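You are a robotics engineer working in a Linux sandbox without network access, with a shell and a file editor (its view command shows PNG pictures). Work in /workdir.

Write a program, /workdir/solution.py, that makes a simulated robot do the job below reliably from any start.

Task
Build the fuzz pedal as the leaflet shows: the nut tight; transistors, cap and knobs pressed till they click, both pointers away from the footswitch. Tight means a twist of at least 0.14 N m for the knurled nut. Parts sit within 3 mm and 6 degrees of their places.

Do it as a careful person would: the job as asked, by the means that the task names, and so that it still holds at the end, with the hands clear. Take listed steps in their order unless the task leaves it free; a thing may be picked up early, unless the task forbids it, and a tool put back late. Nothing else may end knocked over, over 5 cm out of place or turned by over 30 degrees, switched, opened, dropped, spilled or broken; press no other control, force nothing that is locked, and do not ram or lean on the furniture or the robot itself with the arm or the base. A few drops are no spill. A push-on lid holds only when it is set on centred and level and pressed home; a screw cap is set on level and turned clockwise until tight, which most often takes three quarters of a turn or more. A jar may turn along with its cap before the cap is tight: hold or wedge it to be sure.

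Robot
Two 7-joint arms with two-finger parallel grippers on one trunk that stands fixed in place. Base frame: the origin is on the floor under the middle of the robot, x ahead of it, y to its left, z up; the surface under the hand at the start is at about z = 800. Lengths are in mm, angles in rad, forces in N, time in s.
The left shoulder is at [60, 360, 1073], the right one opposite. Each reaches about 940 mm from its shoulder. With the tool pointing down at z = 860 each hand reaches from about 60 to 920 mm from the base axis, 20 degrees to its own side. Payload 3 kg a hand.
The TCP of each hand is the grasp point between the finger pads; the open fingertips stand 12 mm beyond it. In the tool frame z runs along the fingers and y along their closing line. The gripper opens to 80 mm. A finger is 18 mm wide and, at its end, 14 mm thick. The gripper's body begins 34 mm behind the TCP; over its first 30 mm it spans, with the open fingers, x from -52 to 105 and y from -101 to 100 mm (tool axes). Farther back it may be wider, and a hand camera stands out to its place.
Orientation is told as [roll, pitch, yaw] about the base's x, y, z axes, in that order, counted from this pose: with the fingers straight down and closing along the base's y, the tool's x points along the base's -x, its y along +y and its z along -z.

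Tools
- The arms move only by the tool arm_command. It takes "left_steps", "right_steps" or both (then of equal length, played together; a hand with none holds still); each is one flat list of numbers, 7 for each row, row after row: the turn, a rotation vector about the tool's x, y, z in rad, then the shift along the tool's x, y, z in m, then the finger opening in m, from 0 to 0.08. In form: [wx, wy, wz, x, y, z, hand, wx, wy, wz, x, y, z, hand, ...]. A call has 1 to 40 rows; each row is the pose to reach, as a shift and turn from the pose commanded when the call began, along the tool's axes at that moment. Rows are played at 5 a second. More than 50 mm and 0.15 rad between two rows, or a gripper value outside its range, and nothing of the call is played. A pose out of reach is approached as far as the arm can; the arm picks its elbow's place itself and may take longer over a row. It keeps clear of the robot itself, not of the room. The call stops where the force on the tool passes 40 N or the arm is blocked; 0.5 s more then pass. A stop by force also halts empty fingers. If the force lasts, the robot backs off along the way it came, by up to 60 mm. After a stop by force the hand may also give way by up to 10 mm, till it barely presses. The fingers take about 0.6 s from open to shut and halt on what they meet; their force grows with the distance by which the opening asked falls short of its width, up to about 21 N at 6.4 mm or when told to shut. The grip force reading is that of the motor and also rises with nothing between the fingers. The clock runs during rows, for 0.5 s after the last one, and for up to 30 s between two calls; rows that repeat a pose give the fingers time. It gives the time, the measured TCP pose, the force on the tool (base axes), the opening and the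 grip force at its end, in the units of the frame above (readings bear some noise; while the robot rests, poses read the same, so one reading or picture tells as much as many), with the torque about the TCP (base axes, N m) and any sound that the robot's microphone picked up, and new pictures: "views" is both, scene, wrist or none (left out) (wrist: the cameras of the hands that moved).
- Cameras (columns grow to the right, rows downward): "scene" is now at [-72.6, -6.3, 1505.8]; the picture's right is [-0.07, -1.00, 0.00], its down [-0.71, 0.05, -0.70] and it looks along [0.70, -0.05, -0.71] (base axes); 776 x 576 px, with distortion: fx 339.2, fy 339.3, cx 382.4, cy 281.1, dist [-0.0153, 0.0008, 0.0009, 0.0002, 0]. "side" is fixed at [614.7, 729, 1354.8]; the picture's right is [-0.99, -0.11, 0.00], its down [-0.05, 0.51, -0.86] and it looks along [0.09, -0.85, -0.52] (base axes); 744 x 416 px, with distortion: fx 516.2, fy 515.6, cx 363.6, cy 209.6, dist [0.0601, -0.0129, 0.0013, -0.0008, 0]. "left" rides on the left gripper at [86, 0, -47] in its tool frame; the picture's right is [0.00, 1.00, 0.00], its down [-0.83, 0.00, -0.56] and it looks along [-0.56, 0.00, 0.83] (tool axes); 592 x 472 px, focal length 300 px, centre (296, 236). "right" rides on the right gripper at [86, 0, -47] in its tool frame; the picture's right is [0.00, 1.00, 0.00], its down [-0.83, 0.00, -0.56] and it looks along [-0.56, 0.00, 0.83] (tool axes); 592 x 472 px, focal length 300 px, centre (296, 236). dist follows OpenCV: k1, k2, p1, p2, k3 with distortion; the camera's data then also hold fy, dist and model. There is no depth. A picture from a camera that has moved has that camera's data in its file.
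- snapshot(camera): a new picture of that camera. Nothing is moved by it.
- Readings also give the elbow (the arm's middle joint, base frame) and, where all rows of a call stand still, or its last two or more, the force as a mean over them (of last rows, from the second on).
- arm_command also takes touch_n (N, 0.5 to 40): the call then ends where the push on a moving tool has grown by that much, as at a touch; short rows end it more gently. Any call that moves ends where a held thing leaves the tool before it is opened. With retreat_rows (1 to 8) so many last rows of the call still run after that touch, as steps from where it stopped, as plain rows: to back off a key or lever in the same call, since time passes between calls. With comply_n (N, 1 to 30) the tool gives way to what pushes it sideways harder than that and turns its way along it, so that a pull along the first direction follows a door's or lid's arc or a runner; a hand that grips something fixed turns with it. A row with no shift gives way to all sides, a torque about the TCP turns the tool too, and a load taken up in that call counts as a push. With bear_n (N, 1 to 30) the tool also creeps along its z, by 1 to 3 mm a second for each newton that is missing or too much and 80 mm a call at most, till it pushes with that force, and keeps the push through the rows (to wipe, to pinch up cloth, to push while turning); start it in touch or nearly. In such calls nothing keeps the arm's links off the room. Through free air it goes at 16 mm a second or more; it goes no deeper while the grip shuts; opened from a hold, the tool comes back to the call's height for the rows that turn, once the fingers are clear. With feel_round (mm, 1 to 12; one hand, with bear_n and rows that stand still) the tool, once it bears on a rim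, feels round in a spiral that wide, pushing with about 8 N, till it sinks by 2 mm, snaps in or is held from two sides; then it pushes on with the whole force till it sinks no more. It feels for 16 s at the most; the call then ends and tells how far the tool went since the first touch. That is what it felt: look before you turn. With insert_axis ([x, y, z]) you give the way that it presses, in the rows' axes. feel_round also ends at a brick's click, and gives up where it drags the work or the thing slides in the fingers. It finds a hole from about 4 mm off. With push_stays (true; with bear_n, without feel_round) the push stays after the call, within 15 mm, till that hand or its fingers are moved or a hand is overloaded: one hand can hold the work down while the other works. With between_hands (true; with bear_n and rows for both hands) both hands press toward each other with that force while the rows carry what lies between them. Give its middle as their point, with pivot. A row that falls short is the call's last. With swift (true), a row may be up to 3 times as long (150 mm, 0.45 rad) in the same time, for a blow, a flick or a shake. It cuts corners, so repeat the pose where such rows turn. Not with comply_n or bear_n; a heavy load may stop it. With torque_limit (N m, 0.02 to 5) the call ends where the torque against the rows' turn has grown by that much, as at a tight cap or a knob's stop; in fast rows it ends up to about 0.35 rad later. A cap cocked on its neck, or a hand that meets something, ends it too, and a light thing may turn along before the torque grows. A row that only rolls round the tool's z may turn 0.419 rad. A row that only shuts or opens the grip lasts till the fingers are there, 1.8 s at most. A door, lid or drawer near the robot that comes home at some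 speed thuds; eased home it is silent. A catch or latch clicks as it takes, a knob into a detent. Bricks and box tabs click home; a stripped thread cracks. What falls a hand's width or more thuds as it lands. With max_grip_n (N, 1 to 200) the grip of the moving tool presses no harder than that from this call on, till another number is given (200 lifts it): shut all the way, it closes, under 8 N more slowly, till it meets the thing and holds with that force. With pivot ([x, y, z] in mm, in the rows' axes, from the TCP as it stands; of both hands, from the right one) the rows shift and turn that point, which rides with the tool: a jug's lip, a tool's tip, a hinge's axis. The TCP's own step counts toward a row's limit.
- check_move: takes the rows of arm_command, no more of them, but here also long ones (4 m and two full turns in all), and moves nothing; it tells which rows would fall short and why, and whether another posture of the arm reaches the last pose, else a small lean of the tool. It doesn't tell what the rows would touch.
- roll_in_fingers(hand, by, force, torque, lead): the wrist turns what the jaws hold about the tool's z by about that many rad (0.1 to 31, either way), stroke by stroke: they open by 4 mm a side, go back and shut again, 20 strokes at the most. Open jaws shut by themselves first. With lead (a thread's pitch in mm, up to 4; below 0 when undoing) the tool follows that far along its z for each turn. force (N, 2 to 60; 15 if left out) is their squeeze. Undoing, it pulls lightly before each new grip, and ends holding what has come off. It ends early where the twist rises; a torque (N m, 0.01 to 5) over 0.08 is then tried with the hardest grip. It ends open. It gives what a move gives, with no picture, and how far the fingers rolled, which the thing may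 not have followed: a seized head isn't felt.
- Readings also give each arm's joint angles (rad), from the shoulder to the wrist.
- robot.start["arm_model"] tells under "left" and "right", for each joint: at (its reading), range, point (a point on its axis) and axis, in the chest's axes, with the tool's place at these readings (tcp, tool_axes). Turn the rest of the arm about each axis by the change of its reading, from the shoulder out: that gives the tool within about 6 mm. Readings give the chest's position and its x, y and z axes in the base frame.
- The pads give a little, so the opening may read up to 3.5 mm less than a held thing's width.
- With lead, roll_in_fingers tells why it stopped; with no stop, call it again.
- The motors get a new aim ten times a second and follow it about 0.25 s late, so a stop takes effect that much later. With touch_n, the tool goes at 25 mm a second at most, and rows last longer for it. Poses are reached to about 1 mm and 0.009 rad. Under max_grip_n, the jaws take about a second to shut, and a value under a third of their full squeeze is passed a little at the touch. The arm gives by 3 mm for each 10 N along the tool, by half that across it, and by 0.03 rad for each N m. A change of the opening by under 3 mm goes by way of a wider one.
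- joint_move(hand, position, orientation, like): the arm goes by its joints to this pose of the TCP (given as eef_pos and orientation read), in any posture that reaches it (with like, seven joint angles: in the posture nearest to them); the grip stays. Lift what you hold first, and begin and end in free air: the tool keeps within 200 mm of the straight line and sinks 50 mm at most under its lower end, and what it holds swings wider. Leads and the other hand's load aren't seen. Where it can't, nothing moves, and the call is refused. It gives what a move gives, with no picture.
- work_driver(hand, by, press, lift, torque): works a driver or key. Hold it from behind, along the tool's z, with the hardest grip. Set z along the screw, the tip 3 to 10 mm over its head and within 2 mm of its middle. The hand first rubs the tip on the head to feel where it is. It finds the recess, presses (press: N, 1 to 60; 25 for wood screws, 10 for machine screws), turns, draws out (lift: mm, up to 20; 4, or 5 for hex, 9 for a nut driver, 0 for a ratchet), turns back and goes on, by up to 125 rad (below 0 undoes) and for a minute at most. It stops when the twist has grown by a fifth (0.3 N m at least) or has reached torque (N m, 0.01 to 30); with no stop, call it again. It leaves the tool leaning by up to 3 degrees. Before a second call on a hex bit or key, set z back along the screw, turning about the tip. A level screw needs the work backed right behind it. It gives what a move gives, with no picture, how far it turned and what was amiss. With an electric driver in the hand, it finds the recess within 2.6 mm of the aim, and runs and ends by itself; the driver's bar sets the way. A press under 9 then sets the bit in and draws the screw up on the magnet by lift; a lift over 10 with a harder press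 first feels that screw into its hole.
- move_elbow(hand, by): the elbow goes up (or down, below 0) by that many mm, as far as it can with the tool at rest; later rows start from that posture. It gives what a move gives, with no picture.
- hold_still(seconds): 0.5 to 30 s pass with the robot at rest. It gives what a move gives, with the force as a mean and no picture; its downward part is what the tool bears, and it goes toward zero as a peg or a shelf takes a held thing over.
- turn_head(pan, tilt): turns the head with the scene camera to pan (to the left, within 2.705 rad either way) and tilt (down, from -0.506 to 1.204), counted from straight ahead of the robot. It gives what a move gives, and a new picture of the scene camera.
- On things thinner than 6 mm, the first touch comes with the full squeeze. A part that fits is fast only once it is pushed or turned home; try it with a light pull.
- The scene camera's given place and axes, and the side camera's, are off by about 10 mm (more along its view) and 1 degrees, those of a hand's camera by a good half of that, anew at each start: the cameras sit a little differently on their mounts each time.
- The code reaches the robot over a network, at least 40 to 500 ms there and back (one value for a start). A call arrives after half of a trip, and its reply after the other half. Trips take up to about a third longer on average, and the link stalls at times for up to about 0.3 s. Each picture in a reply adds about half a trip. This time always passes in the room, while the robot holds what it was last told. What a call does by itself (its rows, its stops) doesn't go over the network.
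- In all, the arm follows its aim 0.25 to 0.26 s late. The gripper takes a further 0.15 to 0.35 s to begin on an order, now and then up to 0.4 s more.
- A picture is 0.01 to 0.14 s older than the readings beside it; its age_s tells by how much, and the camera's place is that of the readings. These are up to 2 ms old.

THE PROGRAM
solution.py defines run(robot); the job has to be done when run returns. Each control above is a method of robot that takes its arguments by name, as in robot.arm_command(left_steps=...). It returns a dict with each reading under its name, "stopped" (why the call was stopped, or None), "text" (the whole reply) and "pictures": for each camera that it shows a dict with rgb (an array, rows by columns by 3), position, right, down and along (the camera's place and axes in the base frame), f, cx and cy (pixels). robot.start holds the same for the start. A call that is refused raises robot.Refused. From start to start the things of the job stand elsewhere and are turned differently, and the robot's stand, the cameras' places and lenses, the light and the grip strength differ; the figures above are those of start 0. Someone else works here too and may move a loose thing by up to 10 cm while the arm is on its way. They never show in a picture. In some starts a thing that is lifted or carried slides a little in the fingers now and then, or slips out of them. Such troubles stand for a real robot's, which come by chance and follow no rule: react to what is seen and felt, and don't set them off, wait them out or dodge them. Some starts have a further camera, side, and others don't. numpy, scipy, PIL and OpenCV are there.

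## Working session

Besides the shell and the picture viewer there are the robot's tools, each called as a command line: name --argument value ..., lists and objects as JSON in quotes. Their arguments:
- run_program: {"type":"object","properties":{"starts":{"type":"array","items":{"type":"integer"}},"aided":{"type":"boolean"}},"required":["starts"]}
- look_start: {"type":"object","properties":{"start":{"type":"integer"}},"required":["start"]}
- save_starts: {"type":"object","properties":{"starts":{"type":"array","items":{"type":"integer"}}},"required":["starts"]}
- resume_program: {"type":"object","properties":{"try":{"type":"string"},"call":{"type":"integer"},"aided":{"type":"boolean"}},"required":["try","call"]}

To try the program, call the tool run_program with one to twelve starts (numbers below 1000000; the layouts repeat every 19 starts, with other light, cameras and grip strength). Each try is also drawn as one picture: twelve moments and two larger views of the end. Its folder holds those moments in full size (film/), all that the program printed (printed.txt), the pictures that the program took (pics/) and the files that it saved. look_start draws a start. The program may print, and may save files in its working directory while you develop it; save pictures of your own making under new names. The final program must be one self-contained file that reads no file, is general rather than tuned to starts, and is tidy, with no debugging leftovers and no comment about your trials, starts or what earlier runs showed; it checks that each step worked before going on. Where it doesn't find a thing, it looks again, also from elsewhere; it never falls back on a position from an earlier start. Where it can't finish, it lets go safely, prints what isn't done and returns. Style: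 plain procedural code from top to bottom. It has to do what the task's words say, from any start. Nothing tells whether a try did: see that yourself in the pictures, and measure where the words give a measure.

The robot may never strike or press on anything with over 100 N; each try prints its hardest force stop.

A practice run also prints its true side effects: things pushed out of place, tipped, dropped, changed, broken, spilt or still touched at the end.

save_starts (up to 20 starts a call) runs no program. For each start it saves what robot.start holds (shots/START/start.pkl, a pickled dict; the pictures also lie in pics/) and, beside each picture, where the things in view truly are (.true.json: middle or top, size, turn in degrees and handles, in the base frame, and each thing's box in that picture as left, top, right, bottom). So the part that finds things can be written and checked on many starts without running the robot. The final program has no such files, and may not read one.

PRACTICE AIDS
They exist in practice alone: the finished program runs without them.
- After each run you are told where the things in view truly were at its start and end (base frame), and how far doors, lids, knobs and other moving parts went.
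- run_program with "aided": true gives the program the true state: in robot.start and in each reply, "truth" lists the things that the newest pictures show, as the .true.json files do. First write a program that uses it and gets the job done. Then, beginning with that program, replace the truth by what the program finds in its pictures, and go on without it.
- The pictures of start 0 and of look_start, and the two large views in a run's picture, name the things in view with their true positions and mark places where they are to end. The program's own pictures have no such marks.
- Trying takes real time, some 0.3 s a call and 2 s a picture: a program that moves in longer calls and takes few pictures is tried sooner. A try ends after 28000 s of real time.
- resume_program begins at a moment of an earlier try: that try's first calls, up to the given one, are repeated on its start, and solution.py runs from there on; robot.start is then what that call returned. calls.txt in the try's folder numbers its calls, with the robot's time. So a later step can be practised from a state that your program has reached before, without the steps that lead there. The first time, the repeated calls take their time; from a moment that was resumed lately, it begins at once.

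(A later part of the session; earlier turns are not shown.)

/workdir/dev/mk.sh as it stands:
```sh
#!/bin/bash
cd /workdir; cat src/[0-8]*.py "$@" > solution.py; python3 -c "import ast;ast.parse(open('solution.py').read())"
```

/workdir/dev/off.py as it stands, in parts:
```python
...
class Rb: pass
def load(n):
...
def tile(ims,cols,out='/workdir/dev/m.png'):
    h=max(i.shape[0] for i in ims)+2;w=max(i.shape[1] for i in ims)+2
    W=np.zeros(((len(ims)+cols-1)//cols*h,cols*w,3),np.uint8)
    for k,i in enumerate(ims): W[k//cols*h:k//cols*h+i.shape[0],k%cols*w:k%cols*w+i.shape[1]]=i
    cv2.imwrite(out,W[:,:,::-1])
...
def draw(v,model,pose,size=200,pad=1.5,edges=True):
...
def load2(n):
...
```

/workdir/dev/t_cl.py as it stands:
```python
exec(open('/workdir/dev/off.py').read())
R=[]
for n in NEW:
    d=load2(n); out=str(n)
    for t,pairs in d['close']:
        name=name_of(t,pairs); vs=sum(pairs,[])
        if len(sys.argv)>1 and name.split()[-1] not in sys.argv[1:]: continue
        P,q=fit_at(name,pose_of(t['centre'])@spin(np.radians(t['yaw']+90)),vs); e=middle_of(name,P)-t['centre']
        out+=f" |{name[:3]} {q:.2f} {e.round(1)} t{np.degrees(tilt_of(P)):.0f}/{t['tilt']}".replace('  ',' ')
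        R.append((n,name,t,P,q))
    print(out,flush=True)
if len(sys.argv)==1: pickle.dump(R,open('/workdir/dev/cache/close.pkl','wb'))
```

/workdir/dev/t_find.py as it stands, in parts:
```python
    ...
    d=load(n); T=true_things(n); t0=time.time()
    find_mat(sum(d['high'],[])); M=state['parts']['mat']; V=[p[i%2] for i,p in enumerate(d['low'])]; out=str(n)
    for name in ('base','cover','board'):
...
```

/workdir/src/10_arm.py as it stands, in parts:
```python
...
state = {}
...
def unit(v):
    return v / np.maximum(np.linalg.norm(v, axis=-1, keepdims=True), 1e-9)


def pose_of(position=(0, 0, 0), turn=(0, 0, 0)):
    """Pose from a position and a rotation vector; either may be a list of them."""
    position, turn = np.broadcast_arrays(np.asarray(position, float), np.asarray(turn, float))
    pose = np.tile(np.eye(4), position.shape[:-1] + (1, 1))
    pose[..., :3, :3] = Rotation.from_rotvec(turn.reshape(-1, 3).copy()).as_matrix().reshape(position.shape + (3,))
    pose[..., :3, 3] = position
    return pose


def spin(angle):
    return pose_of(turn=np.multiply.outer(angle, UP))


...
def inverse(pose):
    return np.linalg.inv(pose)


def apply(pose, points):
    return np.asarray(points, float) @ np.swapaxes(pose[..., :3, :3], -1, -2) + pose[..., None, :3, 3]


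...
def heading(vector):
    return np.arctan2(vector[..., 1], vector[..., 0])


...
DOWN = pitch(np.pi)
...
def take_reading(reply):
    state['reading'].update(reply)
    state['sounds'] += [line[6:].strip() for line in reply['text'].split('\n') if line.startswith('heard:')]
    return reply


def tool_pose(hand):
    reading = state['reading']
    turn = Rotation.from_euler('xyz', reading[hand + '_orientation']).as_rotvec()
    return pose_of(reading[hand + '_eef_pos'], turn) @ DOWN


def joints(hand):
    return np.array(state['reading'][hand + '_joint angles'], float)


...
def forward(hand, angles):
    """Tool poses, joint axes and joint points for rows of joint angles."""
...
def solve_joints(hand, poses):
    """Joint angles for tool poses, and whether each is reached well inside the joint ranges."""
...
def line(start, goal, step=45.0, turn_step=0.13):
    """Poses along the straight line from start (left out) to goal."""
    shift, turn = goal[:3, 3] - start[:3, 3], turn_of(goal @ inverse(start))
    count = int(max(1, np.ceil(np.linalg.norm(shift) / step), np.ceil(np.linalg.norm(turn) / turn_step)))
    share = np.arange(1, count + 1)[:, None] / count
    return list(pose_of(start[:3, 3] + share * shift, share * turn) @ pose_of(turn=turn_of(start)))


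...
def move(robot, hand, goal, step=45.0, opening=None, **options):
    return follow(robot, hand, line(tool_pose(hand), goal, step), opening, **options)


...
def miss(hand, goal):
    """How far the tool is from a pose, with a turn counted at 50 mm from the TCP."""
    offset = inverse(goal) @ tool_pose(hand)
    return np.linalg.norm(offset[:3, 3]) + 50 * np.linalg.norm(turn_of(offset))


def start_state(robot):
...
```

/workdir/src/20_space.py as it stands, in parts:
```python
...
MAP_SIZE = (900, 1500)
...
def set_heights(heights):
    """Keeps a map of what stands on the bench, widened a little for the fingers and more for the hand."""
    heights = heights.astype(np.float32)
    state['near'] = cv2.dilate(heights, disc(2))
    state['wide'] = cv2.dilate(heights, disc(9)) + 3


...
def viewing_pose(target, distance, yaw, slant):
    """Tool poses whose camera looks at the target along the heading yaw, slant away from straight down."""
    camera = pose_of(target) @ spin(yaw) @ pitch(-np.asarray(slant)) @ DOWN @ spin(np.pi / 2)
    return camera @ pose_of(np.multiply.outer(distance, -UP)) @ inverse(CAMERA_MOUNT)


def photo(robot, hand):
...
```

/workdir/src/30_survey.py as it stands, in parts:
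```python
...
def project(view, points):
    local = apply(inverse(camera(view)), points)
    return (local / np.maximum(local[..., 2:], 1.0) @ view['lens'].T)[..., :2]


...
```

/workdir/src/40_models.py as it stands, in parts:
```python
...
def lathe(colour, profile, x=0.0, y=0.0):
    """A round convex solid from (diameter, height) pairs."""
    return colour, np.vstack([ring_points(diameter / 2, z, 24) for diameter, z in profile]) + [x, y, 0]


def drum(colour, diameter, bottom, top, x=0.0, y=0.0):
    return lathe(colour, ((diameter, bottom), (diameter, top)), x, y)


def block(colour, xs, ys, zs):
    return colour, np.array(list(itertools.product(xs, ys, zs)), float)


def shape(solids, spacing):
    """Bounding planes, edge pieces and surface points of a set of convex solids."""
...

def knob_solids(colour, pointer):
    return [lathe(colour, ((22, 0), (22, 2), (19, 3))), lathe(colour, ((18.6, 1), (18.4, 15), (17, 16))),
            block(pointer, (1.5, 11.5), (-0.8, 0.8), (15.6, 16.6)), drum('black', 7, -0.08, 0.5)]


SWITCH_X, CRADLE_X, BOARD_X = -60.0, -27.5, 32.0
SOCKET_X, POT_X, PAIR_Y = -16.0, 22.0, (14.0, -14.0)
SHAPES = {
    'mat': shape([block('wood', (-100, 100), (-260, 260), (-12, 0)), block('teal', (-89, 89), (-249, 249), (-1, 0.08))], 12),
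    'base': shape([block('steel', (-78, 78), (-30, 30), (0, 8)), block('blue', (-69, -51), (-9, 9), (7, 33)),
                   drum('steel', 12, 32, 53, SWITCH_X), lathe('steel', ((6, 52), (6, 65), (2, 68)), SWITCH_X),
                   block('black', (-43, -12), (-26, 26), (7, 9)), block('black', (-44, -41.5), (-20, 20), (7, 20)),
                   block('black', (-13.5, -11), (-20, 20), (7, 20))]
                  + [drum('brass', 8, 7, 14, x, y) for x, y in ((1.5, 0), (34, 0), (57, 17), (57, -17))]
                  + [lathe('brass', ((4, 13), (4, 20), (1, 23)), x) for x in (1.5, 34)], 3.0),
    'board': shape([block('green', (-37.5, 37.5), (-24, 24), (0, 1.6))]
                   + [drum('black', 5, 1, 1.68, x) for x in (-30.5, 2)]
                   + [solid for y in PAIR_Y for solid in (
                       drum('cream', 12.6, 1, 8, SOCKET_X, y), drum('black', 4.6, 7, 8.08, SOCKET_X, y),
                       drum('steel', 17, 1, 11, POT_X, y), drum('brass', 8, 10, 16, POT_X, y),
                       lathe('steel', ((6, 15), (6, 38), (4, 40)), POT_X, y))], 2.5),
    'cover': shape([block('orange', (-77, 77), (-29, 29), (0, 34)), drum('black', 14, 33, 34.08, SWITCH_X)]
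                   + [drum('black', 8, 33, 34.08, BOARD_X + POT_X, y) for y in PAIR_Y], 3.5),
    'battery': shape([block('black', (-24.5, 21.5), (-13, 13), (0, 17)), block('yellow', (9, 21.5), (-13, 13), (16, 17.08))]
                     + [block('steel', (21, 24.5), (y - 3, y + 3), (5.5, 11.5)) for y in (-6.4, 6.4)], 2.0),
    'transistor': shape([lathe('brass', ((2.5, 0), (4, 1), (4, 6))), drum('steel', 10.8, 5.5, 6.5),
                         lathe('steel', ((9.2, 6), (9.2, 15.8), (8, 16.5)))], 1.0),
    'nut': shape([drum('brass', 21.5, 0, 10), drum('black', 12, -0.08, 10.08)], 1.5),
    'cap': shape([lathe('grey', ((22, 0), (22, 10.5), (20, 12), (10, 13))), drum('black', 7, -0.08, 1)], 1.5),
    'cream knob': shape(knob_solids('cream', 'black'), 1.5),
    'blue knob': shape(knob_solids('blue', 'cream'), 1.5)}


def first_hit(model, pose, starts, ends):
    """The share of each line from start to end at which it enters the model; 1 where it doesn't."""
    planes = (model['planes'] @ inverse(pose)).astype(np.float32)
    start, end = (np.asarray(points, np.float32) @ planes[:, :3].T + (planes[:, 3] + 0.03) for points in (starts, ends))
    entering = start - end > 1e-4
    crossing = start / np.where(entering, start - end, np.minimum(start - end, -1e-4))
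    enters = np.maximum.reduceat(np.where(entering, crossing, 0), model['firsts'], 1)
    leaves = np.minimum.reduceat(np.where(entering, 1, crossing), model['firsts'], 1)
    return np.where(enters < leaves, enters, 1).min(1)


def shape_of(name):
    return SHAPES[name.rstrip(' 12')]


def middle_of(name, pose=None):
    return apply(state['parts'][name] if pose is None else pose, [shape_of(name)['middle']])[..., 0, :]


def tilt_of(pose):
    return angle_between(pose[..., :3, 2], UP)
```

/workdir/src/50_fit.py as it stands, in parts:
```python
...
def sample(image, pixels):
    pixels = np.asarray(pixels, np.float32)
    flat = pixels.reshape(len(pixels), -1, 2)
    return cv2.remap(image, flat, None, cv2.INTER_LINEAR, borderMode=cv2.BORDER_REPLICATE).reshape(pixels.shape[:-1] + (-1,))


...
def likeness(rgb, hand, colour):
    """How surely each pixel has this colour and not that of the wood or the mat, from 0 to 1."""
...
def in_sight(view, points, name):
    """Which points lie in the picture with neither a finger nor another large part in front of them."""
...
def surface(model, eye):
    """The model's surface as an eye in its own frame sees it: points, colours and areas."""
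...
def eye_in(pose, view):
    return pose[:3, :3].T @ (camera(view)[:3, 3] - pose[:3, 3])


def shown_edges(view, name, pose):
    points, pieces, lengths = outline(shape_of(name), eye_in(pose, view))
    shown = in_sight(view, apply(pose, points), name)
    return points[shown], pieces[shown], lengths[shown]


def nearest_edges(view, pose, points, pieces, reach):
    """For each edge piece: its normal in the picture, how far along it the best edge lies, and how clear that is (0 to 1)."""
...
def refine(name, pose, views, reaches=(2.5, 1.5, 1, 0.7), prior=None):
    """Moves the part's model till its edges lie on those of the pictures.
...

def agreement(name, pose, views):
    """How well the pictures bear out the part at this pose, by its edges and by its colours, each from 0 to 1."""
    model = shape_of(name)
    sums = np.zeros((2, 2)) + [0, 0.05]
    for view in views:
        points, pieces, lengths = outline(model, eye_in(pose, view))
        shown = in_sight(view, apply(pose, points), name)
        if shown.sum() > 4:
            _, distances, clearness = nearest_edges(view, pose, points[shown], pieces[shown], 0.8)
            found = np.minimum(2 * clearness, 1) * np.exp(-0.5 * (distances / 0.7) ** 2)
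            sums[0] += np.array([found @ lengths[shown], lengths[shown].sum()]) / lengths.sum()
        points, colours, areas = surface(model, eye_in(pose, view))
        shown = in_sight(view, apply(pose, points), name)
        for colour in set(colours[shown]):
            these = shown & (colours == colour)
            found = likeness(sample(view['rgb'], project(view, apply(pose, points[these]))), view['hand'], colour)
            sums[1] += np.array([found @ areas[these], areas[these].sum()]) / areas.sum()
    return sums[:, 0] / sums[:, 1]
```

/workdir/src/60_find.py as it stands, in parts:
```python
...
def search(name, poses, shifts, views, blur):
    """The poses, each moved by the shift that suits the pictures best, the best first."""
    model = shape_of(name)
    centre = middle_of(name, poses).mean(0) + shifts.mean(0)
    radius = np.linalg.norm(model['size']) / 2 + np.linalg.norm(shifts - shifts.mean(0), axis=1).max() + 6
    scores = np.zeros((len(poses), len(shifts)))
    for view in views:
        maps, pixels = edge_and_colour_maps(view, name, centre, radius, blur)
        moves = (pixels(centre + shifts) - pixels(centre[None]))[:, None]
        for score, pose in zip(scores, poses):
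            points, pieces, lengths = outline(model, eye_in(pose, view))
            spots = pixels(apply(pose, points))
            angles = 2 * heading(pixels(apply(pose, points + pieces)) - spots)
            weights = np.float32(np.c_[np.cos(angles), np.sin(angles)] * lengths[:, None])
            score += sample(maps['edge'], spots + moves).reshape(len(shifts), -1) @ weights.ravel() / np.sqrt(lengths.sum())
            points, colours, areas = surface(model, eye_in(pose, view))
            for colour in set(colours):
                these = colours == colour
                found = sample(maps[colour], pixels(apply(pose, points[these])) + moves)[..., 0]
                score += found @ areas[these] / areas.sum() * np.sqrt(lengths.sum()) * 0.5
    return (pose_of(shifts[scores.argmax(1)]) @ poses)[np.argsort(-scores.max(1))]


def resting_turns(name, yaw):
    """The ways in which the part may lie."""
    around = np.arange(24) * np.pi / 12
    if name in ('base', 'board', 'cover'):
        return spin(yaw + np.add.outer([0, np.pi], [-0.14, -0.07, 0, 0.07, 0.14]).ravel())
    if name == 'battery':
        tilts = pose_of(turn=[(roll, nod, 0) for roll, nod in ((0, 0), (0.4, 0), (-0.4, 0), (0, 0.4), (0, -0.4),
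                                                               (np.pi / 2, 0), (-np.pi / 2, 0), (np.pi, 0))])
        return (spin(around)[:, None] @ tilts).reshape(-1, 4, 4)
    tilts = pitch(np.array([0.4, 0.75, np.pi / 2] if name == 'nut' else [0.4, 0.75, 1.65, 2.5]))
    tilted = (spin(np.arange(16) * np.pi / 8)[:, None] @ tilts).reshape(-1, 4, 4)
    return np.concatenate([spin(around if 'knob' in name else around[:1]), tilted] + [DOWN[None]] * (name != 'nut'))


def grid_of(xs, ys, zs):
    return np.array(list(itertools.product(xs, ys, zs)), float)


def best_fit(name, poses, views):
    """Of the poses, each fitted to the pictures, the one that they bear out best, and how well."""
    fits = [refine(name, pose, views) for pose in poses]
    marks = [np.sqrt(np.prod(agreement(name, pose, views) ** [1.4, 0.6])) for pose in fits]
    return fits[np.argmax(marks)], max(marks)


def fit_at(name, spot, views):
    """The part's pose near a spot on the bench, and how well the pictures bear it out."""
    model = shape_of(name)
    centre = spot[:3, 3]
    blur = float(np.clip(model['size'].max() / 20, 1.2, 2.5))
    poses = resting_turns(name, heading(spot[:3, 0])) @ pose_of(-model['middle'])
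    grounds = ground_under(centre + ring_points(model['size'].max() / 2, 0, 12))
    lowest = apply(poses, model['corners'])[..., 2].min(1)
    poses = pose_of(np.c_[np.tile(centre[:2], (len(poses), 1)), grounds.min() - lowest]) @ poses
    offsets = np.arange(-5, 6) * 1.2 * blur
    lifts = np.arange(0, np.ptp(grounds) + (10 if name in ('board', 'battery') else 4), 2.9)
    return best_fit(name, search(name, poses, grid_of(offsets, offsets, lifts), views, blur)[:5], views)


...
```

View /workdir/dev/m.png

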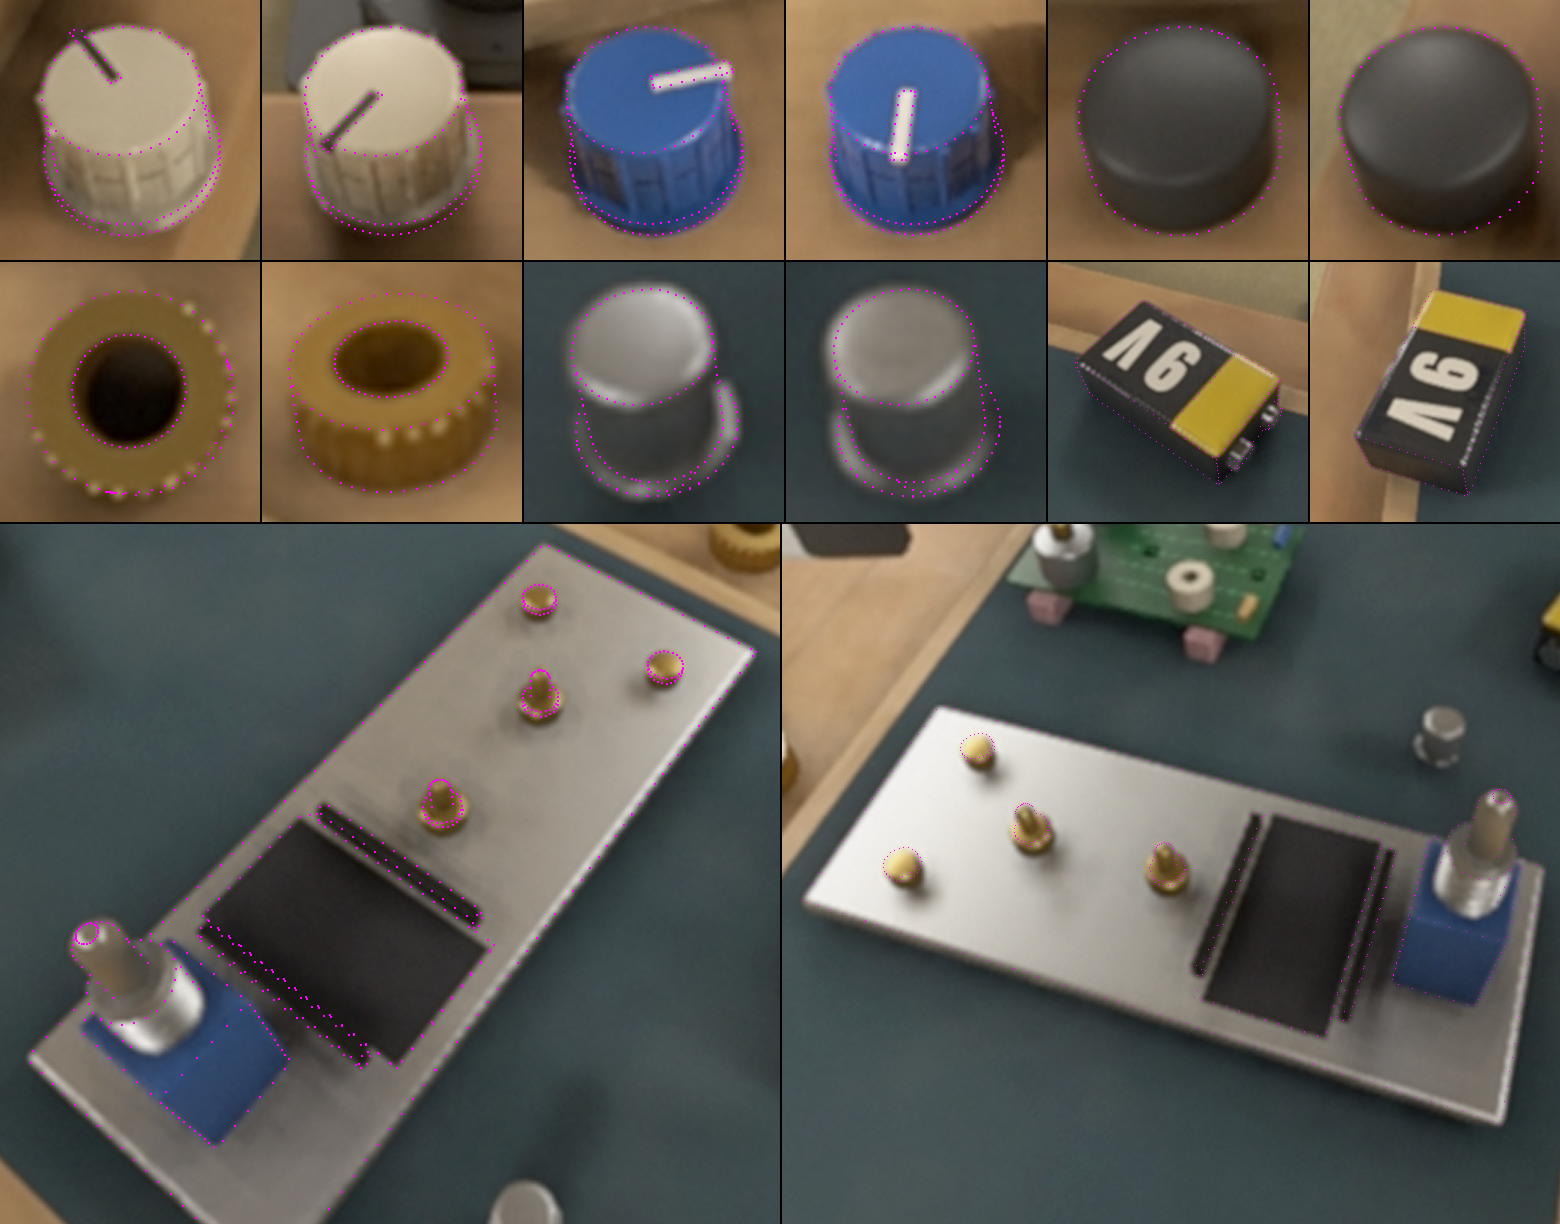

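```bash
cd /workdir; python3 - <<'E'
s=open('src/40_models.py').read()
a=s.index("def knob_solids"); b=s.index("def first_hit")
s=s[:a]+'''def knob_solids(colour, pointer):
    return [drum(colour, 22.6, 0, 2.8), lathe(colour, ((20.4, 1), (19.2, 16.3))),
            block(pointer, (1, 11), (-0.8, 0.8), (16.7, 16.9)), drum('black', 6.4, -0.08, 0.5)]


SWITCH_X, CRADLE_X, BOARD_X = -60.0, -28.0, 32.5
SOCKET_X, POT_X, PAIR_Y = -15.5, 21.5, (14.4, -14.4)
SHAPES = {
    'mat': shape([block('wood', (-100, 100), (-260, 260), (-12, 0)), block('teal', (-89, 89), (-249, 249), (-1, 0.08))], 12),
    'base': shape([block('steel', (-78, 78), (-30, 30), (6.6, 7.2)), block('blue', (-68.8, -51.2), (-8.8, 8.8), (7, 38.3)),
                   drum('steel', 12, 37, 52, SWITCH_X), lathe('steel', ((6, 51), (6, 65), (2.7, 68)), SWITCH_X),
                   block('black', (-41.2, -13.3), (-24.3, 24.3), (7, 7.7))]
                  + [block('black', (x - 1.2, x + 1.2), (-20, 20), (7, 13)) for x in (-43.7, -12.3)]
                  + [drum('brass', 7.8, 7, 13.2, x, y) for x, y in ((2, 0), (35, 0), (58, 17), (58, -17))]
                  + [lathe('brass', ((4, 13), (4, 19.7), (1.5, 21.5)), x) for x in (2, 35)], 3.0),
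    'board': shape([block('green', (-37.6, 37.6), (-24.1, 24.1), (0, 1))]
                   + [drum('black', 5.3, 0.5, 1.08, x) for x in (-30.6, 2.5)]
                   + [solid for y in PAIR_Y for solid in (
                       drum('cream', 12.3, 0.5, 8, SOCKET_X, y), drum('black', 4.9, 7, 8.08, SOCKET_X, y),
                       drum('steel', 16.7, 0.5, 12.7, POT_X, y), drum('brass', 7, 12, 15, POT_X, y),
                       lathe('steel', ((6.1, 14), (6.1, 36.5), (2.5, 40)), POT_X, y))], 2.5),
    'cover': shape([block('orange', (-77, 77), (-29, 29), (0, 33.7)), drum('black', 13.1, 33, 33.78, SWITCH_X)]
                   + [drum('black', 7.6, 33, 33.78, BOARD_X + POT_X, y) for y in PAIR_Y], 3.5),
    'battery': shape([block('black', (-23.8, 21.3), (-12.7, 12.7), (0, 15.6)), block('yellow', (8, 21.4), (-12.8, 12.8), (15.5, 15.9))]
                     + [block('steel', (21, 24.5), (y - 3, y + 3), (6, 11)) for y in (-6.4, 6.4)], 2.0),
    'transistor': shape([lathe('brass', ((2.5, 0), (4.2, 1), (4.2, 6))), drum('steel', 11.2, 5.6, 6.2), drum('steel', 9.2, 6, 16)], 1.0),
    'nut': shape([drum('brass', 22.2, 0, 9.6), drum('black', 12.5, -0.08, 9.68)], 1.5),
    'cap': shape([lathe('grey', ((22.1, 0), (22.1, 9.2), (19.8, 11.1), (8, 12.7))), drum('black', 6.4, -0.08, 1)], 1.5),
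    'cream knob': shape(knob_solids('cream', 'black'), 1.5),
    'blue knob': shape(knob_solids('blue', 'cream'), 1.5)}


'''+s[b:]
open('src/40_models.py','w').write(s)

s=open('src/50_fit.py').read()
s=s[:s.index("def agreement")]+'''def agreement(name, pose, views):
    """How well the pictures bear out the part at this pose: the share of its edges that they show,
    the share of its surface that has the right colour, and the weight of all this evidence."""
    model = shape_of(name)
    edges, areas = np.array([0, 5.0]), {colour: np.array([0, 1.0]) for colour in set(model['colours'])}
    for view in views:
        points, pieces, lengths = shown_edges(view, name, pose)
        if len(points) > 4:
            _, distances, clearness = nearest_edges(view, pose, points, pieces, 0.8)
            edges += [np.minimum(2 * clearness, 1) * np.exp(-0.5 * (distances / 0.7) ** 2) @ lengths, lengths.sum()]
        points, colours, patches = surface(model, eye_in(pose, view))
        shown = in_sight(view, apply(pose, points), name)
        for colour in set(colours[shown]):
            these = shown & (colours == colour)
            found = likeness(sample(view['rgb'], project(view, apply(pose, points[these]))), view['hand'], colour)
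            areas[colour] += [found @ patches[these], patches[these].sum()]
    area = sum(areas.values())
    return edges[0] / edges[1], area[0] / area[1], edges @ [1, -0.45] + area @ [1, -0.3] / (2 * model['spacing'])
'''
open('src/50_fit.py','w').write(s)

s=open('src/60_find.py').read()
s=s.replace("@ weights.ravel() / np.sqrt(lengths.sum())","@ weights.ravel()")
s=s.replace("score += found @ areas[these] / areas.sum() * np.sqrt(lengths.sum()) * 0.5","score += found @ areas[these] / (2 * model['spacing'])")
s=s.replace("tilted = (spin(np.arange(16) * np.pi / 8)[:, None] @ tilts).reshape(-1, 4, 4)","tilted = (spin(around)[:, None] @ tilts).reshape(-1, 4, 4)")
a=s.index("def best_fit"); b=s.index("def fit_at")
s=s[:a]+'''def best_fit(name, poses, views, tries=4):
    """Fits the first few poses that differ from each other. Returns the best fit and its agreement with the pictures."""
    fits = []
    axes = slice(2, 3) if shape_of(name)['size'].max() < 30 else slice(0, 3)
    while len(poses) and len(fits) < tries:
        fits.append(refine(name, poses[0], views, (4, 2.5, 1.5, 1, 0.7)))
        poses = poses[np.abs(poses - poses[0])[:, :3, axes].max((1, 2)) > 0.28]
    marks = np.array([agreement(name, pose, views) for pose in fits])
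    return fits[np.argmax(marks[:, 2])], marks[np.argmax(marks[:, 2])]


'''+s[b:]
s=s.replace("blur = float(np.clip(model['size'].max() / 20, 1.2, 2.5))","blur = float(np.clip(model['size'].max() / 15, 1.2, 2.5))")
s=s.replace("search(name, poses, grid_of(offsets, offsets, lifts), views, blur)[:5], views)","search(name, poses, grid_of(offsets, offsets, lifts), views[::2], blur), views)")
s=s.replace("offsets = np.arange(-5, 6) * 1.2 * blur","offsets = np.arange(-5, 6) * blur")
open('src/60_find.py','w').write(s)
s=open('dev/t_cl.py').read()
s=s.replace("        P,q=","        if not vs: R.append((n,name,t,None,0)); continue\n        P,q=").replace("{q:.2f}","{q[0]:.2f},{q[1]:.2f}").replace("R.append((n,name,t,P,q))","R.append((n,name,t,P,q[0]))").replace("{e.round(1)}","{np.linalg.norm(e[:2]):.1f},{e[2]:.1f}")
open('dev/t_cl.py','w').write(s)
s=open('dev/t_find.py').read()
s=s.replace("{q:.2f}","{q[0]:.2f},{q[1]:.2f}").replace("V=[p[i%2] for i,p in enumerate(d['low'])]","V=[p[i%2] for i,p in enumerate(d['low'])]")
open('dev/t_find.py','w').write(s)
E
export OMP_NUM_THREADS=1; time (python3 dev/t_find.py battery,transistor 3 95 97 99 100 102 > /tmp/a.txt & python3 dev/t_cl.py; wait; cat /tmp/a.txt)
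```

```text
116 |cap 0.80,0.77 0.3,-0.1 t1/0 |tra 0.53,0.65 4.5,5.7 t4/94 |bat 0.72,0.75 0.2,-0.4 t1/0 |boa 0.78,0.82 0.4,0.1 t0/0 |tra 0.73,0.86 0.1,-0.3 t1/0 |nut 0.76,0.68 0.5,-0.7 t1/0 |bas 0.80,0.92 0.4,2.6 t0/0 |cre 0.62,0.62 0.2,0.1 t1/0 |cov 0.84,0.88 0.3,-0.2 t0/0 |blu 0.70,0.88 0.4,0.3 t0/0
120 |cap 0.78,0.82 0.2,-0.2 t1/0 |bat 0.78,0.76 0.3,-0.3 t1/0 |tra 0.79,0.61 0.4,-0.1 t1/0 |boa 0.79,0.80 0.4,0.1 t0/0 |tra 0.75,0.82 0.2,-0.1 t1/0 |bas 0.76,0.92 0.4,2.7 t1/0 |blu 0.69,0.87 0.1,-0.5 t31/34 |cov 0.71,0.83 0.4,-0.5 t1/0 |nut 0.82,0.55 0.3,-0.4 t0/0 |cre 0.75,0.67 0.4,0.3 t96/95
126 |cap 0.76,0.76 0.4,0.5 t3/0 |tra 0.82,0.55 0.2,0.2 t0/0 |bat 0.70,0.77 0.7,-0.5 t89/90 |boa 0.80,0.79 0.4,0.4 t0/0 |nut 0.86,0.67 0.4,-0.3 t0/0 |bas 0.81,0.92 0.2,3.1 t0/0 |blu 0.76,0.87 0.1,0.3 t2/0 |tra 0.72,0.56 0.2,-0.0 t1/0 |cov 0.82,0.86 0.6,-0.5 t0/0 |cre 0.63,0.80 0.2,0.5 t1/0
128 |cap 0.84,0.78 0.2,-1.0 t1/0 |boa 0.78,0.80 0.6,-1.3 t0/0 |bat 0.80,0.75 0.6,-1.4 t0/0 |blu 0.75,0.89 0.6,-1.1 t95/95 |bas 0.76,0.92 0.1,2.7 t0/0 |tra 0.73,0.52 0.3,-0.1 t3/0 |cov 0.87,0.80 0.2,-0.4 t0/0 |nut 0.74,0.44 0.0,-0.4 t0/0 |cre 0.68,0.63 0.3,0.2 t1/0
132 |tra 0.75,0.88 0.2,-0.3 t5/0 |boa 0.73,0.76 0.6,-0.5 t1/0 |tra 0.70,0.86 0.2,-0.6 t1/0 |cap 0.19,0.00 9.2,-0.3 t93/0 |bas 0.79,0.93 0.2,3.2 t0/0 |blu 0.59,0.88 0.3,-0.5 t36/37 |bat 0.63,0.78 0.7,-0.0 t1/0 |cov 0.69,0.75 1.7,-0.1 t0/0 |cre 0.65,0.69 0.5,0.7 t3/0 |nut 0.81,0.56 0.3,-0.3 t1/0
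3 |bat [0.69,0.63 e0.8 t28/30] 0.58,0.88 0.54,0.32 0.55,0.89 |tra [0.79,0.86 e0.7 t2/0] 0.35,0.93 0.38,0.66 0.46,0.92 [0.76,0.62 e0.7 t3/0] 29s
95 |bat [0.79,0.54 e1.0 t18/19] 0.57,0.87 0.54,0.24 0.51,0.89 |tra [0.87,0.88 e0.7 t1/0] 0.43,0.88 [0.76,0.59 e1.1 t1/0] 0.40,0.75 0.41,0.90 27s
97 |bat [0.75,0.75 e0.7 t1/0] 0.35,0.60 0.55,0.86 0.53,0.32 |tra [0.86,0.91 e0.8 t0/0] [0.75,0.64 e1.9 t97/94] 0.50,0.82 0.46,0.75 0.48,0.73 26s
99 |bat [0.75,0.49 e0.8 t16/17] 0.56,0.87 0.50,0.38 0.51,0.84 |tra [0.82,0.85 e0.6 t1/0] 0.45,0.89 [0.74,0.57 e0.4 t0/0] 0.61,0.92 0.37,0.65 25s
100 |bat [0.80,0.68 e0.5 t26/27] 0.60,0.87 0.37,0.10 0.54,0.17 |tra 0.43,0.89 [0.74,0.61 e1.0 t5/0] 0.44,0.66 [0.81,0.46 e0.2 t1/0] 0.46,0.56 26s
102 |bat [0.71,0.48 e0.5 t2/0] 0.57,0.90 0.43,0.28 0.28,0.09 |tra [0.79,0.92 e0.7 t0/0] [0.73,0.83 e0.3 t2/0] 0.43,0.89 0.41,0.79 0.43,0.55 29s
real	2m44.146s
user	4m11.961s
sys	0m0.849s
```

```bash
cd /workdir; sed -i "s/'base': shape(\[block('steel', (-78, 78), (-30, 30), (6.6, 7.2)), block/'base': shape([block('steel', (-78, 78), (-30, 30), (6.6, 7.2)), block('black', (-60, 60), (-12, 12), (0, 7)),\n                   block/" src/40_models.py; cat > /tmp/d.py <<'E'
exec(open('/workdir/dev/off.py').read())
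d=load2(116); t,pairs=d['close'][1]; vs=sum(pairs,[]); name='transistor'; ims=[]
ob=best_fit
def best_fit(name,poses,views,tries=4):
    print([(int(np.degrees(tilt_of(p))),int(np.degrees(heading(p[:3,2])))) for p in poses[:12]])
    for p in list(poses[:2])+[p for p in poses if tilt_of(p)>1.4 and tilt_of(p)<2][:1]:
        q=refine(name,p,views,(4,2.5,1.5,1,.7)); print(np.round(agreement(name,q,views),2),(middle_of(name,q)-t['centre']).round(1),np.degrees(tilt_of(q)))
        ims.extend([draw(views[0],SHAPES[name],p,200,1.6),draw(views[0],SHAPES[name],q,200,1.6)])
    return ob(name,poses,views)
fit_at(name,pose_of(t['centre']),vs); tile(ims,6)
E
python3 /tmp/d.py
```

```text
[(22, 59), (0, 0), (22, -90), (22, -105), (42, 59), (22, 75), (22, -75), (22, -120), (42, -105), (42, -90), (22, 45), (42, 75)]
[ 0.49  0.6  69.8 ] [-1.9  3.7 -2.7] 18.03248916194262
[ 0.53  0.65 83.41] [-1.   4.4  5.7] 4.371027629107933
[  0.53   0.72 119.6 ] [-0.5  0.7 -0.1] 93.0314174561177
```

View /workdir/dev/m.png

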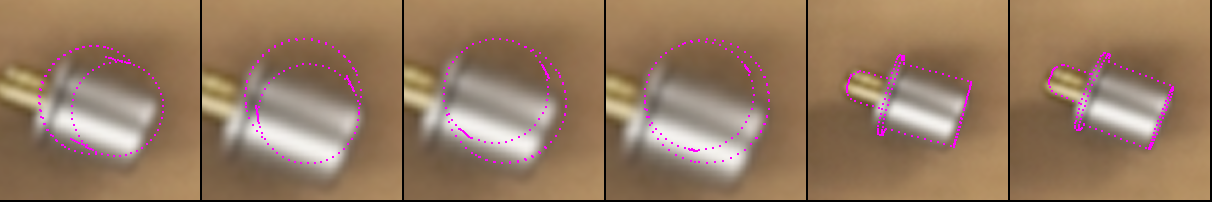

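```bash
cd /workdir; cat > /tmp/d.py <<'E'
exec(open('/workdir/dev/off.py').read())
ims=[]
for s,cam,hand in ((0,'scene','right'),(0,'scene','left'),(0,'side','left'),(0,'side','right'),(2,'side','left'),(5,'side','left'),(7,'side','left'),(9,'scene','right')):
    st=pickle.load(open(f'/workdir/shots/{s}/start.pkl','rb')); r=Rb(); r.start=st; start_state(r)
    if cam not in st['pictures']: continue
    p=st['pictures'][cam]; R=np.c_[p['right'],p['down'],p['along']]
    def pr(X):
        l=(X-p['position'])@R; return l[:,:2]/l[:,2:]*p['f']+[p['cx'],p['cy']]
    T,ax,pt=[a[0] for a in forward(hand,joints(hand)[None])]
    if s==0 and cam=='scene' and hand=='right': print(apply(inverse(T),pt).round(0),(ax@T[:3,:3]).round(2))
    c=pr(pt[5:6]*.6+T[None,:3,3]*.4)[0]; d=np.linalg.norm(pt[5]-p['position']); k=400/(2*230*p['f']/d)
    M=np.array([[k,0,200-k*c[0]],[0,k,200-k*c[1]]]); im=cv2.warpAffine(p['rgb'],M,(400,400),flags=cv2.INTER_CUBIC)
    def ln(a,b,col):
        q=(pr(np.array([a,b]))@M[:,:2].T+M[:,2]).astype(int); cv2.line(im,tuple(q[0]),tuple(q[1]),col,1); cv2.circle(im,tuple(q[1]),3,col)
    o=T[:3,3]-135*T[:3,2]; ln(o,o+90*T[:3,0],(255,0,0)); ln(o,o+90*T[:3,1],(0,200,0)); ln(pt[5],pt[5]+100*ax[5],(0,0,255)); ln(pt[5],pt[6],(0,0,0)); ln(pt[6],T[:3,3],(0,0,0)); ln(pt[5],pt[5]-200*ax[4],(0,0,0))
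    cv2.putText(im,f'{s} {cam} {hand}',(2,14),0,.5,(255,255,0)); ims.append(im)
tile(ims,4)
E
python3 /tmp/d.py
```

```text
[[ 595. -120.   41.]
 [ 595. -120.   41.]
 [ 547. -115. -271.]
 [ 467.  -98. -259.]
 [  86.  -18. -207.]
 [  86.  -18. -207.]
 [  -0.   -0. -100.]] [[ 0.    0.   -1.  ]
 [ 0.12  0.99  0.  ]
 [-0.15  0.02 -0.99]
 [ 0.2   0.98 -0.01]
 [-0.92  0.2   0.34]
 [ 0.21  0.98 -0.  ]
 [ 0.   -0.    1.  ]]
```

View /workdir/dev/m.png

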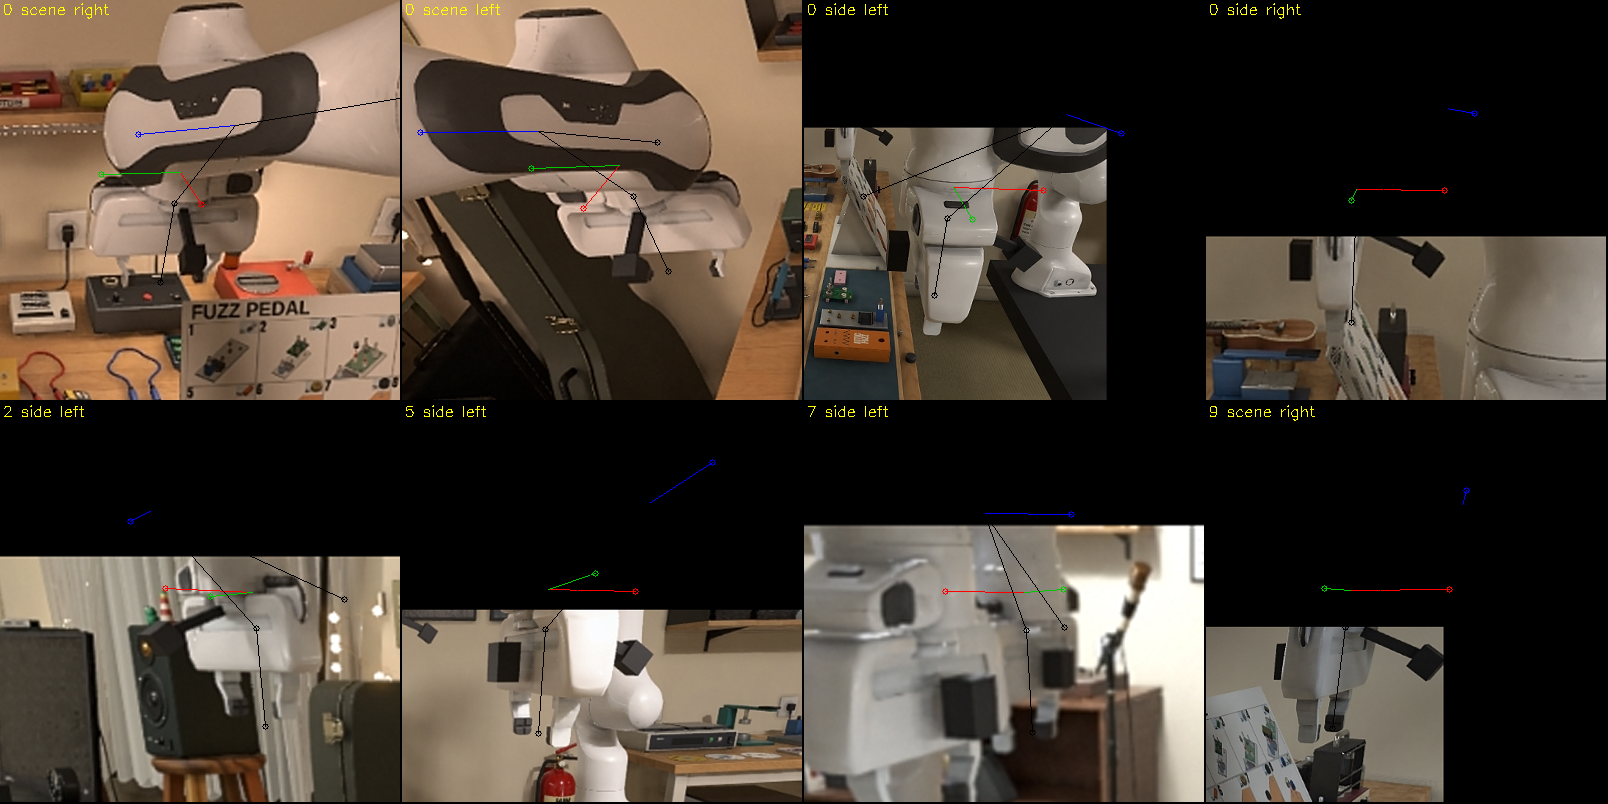

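```bash
cd /workdir; cat > dev/main_x.py <<'E'

import pickle
def run(robot):
    start_state(robot); set_heights(np.full(MAP_SIZE,900.)); out=[]
    def go(h,P,**k):
        if miss(h,P)>150:
            q,ok=solve_joints(h,P[None]); e=Rotation.from_matrix((P@DOWN)[:3,:3]).as_euler('xyz')
            try: take_reading(robot.joint_move(hand=h,position=P[:3,3].tolist(),orientation=e.tolist(),like=q[0].tolist()))
            except robot.Refused as x: print('refused',h,ok,str(x)[:150]); return
        s=move(robot,h,P,**k); return s
    go('right',pose_of((560,-120,1100))@DOWN)
    for yaw in (-1.57,-0.8,-2.2):
        go('left',viewing_pose(np.array([520,-120,1260.]),400,yaw,1.4))
        v=photo(robot,'left'); v['q']=joints('right'); v['T']=tool_pose('right'); out.append(v)
    go('left',pose_of((520,300,1150))@DOWN)
    axis=unit(np.array([0,1,1.])); zA=unit(np.array([0,1,-1.])); c=np.array([520,0,1100.])
    def frame(p,x,z): T=np.eye(4); T[:3,:3]=np.c_[x,np.cross(z,x),z]; T[:3,3]=p; return T
    for sa in (-1,1):
        A=frame(c-8*zA-9*axis,sa*axis,zA); go('right',A,opening=4)
        for sb in (1,-1):
            B=frame(c+14.5*axis,sb*zA,-axis)
            go('left',B@pose_of((0,0,-90)),opening=26); m0=miss('left',B@pose_of((0,0,-90)))
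            s=move(robot,'left',B,step=10,touch_n=4)
            print(sa,sb,'ik',solve_joints('right',A[None])[1],solve_joints('left',B[None])[1],'miss',round(miss('right',A),1),round(m0,1),round(miss('left',B),1),s,[l for l in state['reading']['text'].split('\n') if not l.startswith(('left_','right_','chest','head','time_s')) and 'joints allow' not in l and 'stops so far' not in l])
            v=photo(robot,'left'); v['q']=joints('right'); v['T']=tool_pose('right'); out.append(v)
            move(robot,'left',B@pose_of((0,0,-200)))
    pickle.dump({'views':out,'start':{k:v for k,v in robot.start.items() if k!='pictures'}},open('x.pkl','wb'))
E
dev/mk.sh dev/main_x.py
```

```text
(no output)
```

run_program --starts '[0]' --aided true

```text
start 0: the program ran to its end; ended at 67 s after 35 calls; force stops 0; side effects: none; picture: runs/028_start0/film.png
truly, at the start (base frame, mm): fuzz circuit board middle [659.0, -100.0, 840.0], turned -90.0 degrees; nine volt battery middle [777.0, -156.0, 816.0], turned -79.0 degrees; pedal cover middle [615.0, 105.0, 829.0], turned -90.0 degrees; germanium transistor middle [556.0, -246.0, 820.0], turned 81.0 degrees; germanium transistor middle [509.0, 32.0, 808.0], turned 86.0 degrees; knurled nut middle [730.0, 124.0, 805.0], turned 60.0 degrees; footswitch cap middle [491.0, 107.0, 806.0], turned 45.0 degrees; pointer knob middle [729.0, 248.0, 808.0], turned -48.0 degrees; pointer knob middle [753.0, 76.0, 808.0], turned -98.0 degrees; jack plug middle [768.0, -260.0, 807.0], turned -90.0 degrees; jack plug middle [768.0, -300.0, 807.0], turned -90.0 degrees; fuzz pedal leaflet middle [615.0, -485.0, 933.0], turned -90.0 degrees; jack plug middle [776.0, -133.0, 807.0], turned -74.0 degrees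; jack plug middle [765.0, -95.0, 807.0], turned -74.0 degrees; cell tester middle [800.0, -420.0, 814.0], turned -90.0 degrees; pedal base middle [615.0, 0.0, 846.0], turned -90.0 degrees
truly, at the end (base frame, mm): fuzz circuit board middle [659.0, -100.0, 840.0], turned -90.0 degrees; nine volt battery middle [777.0, -156.0, 816.0], turned -79.0 degrees; pedal cover middle [615.0, 105.0, 829.0], turned -90.0 degrees; germanium transistor middle [556.0, -246.0, 820.0], turned 81.0 degrees; germanium transistor middle [509.0, 32.0, 808.0], turned 86.0 degrees; knurled nut middle [730.0, 124.0, 805.0], turned 60.0 degrees; footswitch cap middle [491.0, 107.0, 806.0], turned 45.0 degrees; pointer knob middle [729.0, 248.0, 808.0], turned -48.0 degrees; pointer knob middle [753.0, 76.0, 808.0], turned -98.0 degrees; pedal base middle [615.0, 0.0, 846.0], turned -90.0 degrees; pedal work board middle [615.0, 0.0, 810.0], turned -90.0 degrees; cable tester test button middle [812.0, 20.0, 842.0], slid to -0.0 (shut 0.0, open 3.0); jack plug middle [765.0, -95.0, 807.0], turned -74.0 degrees; cable tester in socket middle [822.0, -30.0, 841.0], turned to 0.0 degrees (shut 0.0, open 30.0); cable tester out socket middle [822.0, 70.0, 841.0], turned to 0.0 degrees (shut 0.0, open 30.0); jack plug middle [776.0, -133.0, 807.0], turned -74.0 degrees
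truly, parts that move: cable tester in socket turns from 0 (shut) to 30 (open) degrees: 0 at the start, 0 to 0 on the way, 0 at the end; cable tester test button slides from 0 (shut) to 3 (open) mm: -0 at the start, -0 to -0 on the way, -0 at the end; cable tester out socket turns from 0 (shut) to 30 (open) degrees: 0 at the start, 0 to 0 on the way, 0 at the end
refused left [ True] it found no way there; nothing moved
refused left [False] it found no way there; nothing moved
-1 1 ik [ True] [ True] miss 1.1 0.3 1.5 None []
-1 -1 ik [ True] [ True] miss 1.1 0.6 1.5 None []
1 1 ik [ True] [ True] miss 1.0 0.7 0.4 None []
1 -1 ik [ True] [ True] miss 1.3 0.5 22.4 stopped in row 9 (left hand): the force on the tool changed by as much as was asked (hand on the other arm); the commanded pose now lies on the row's line, as far along as the tool got ["stopped in row 9 (left hand): the force on the tool changed by as much as was asked (hand on the other arm); the commanded pose now lies on the row's line, as far along as the tool got"]
```

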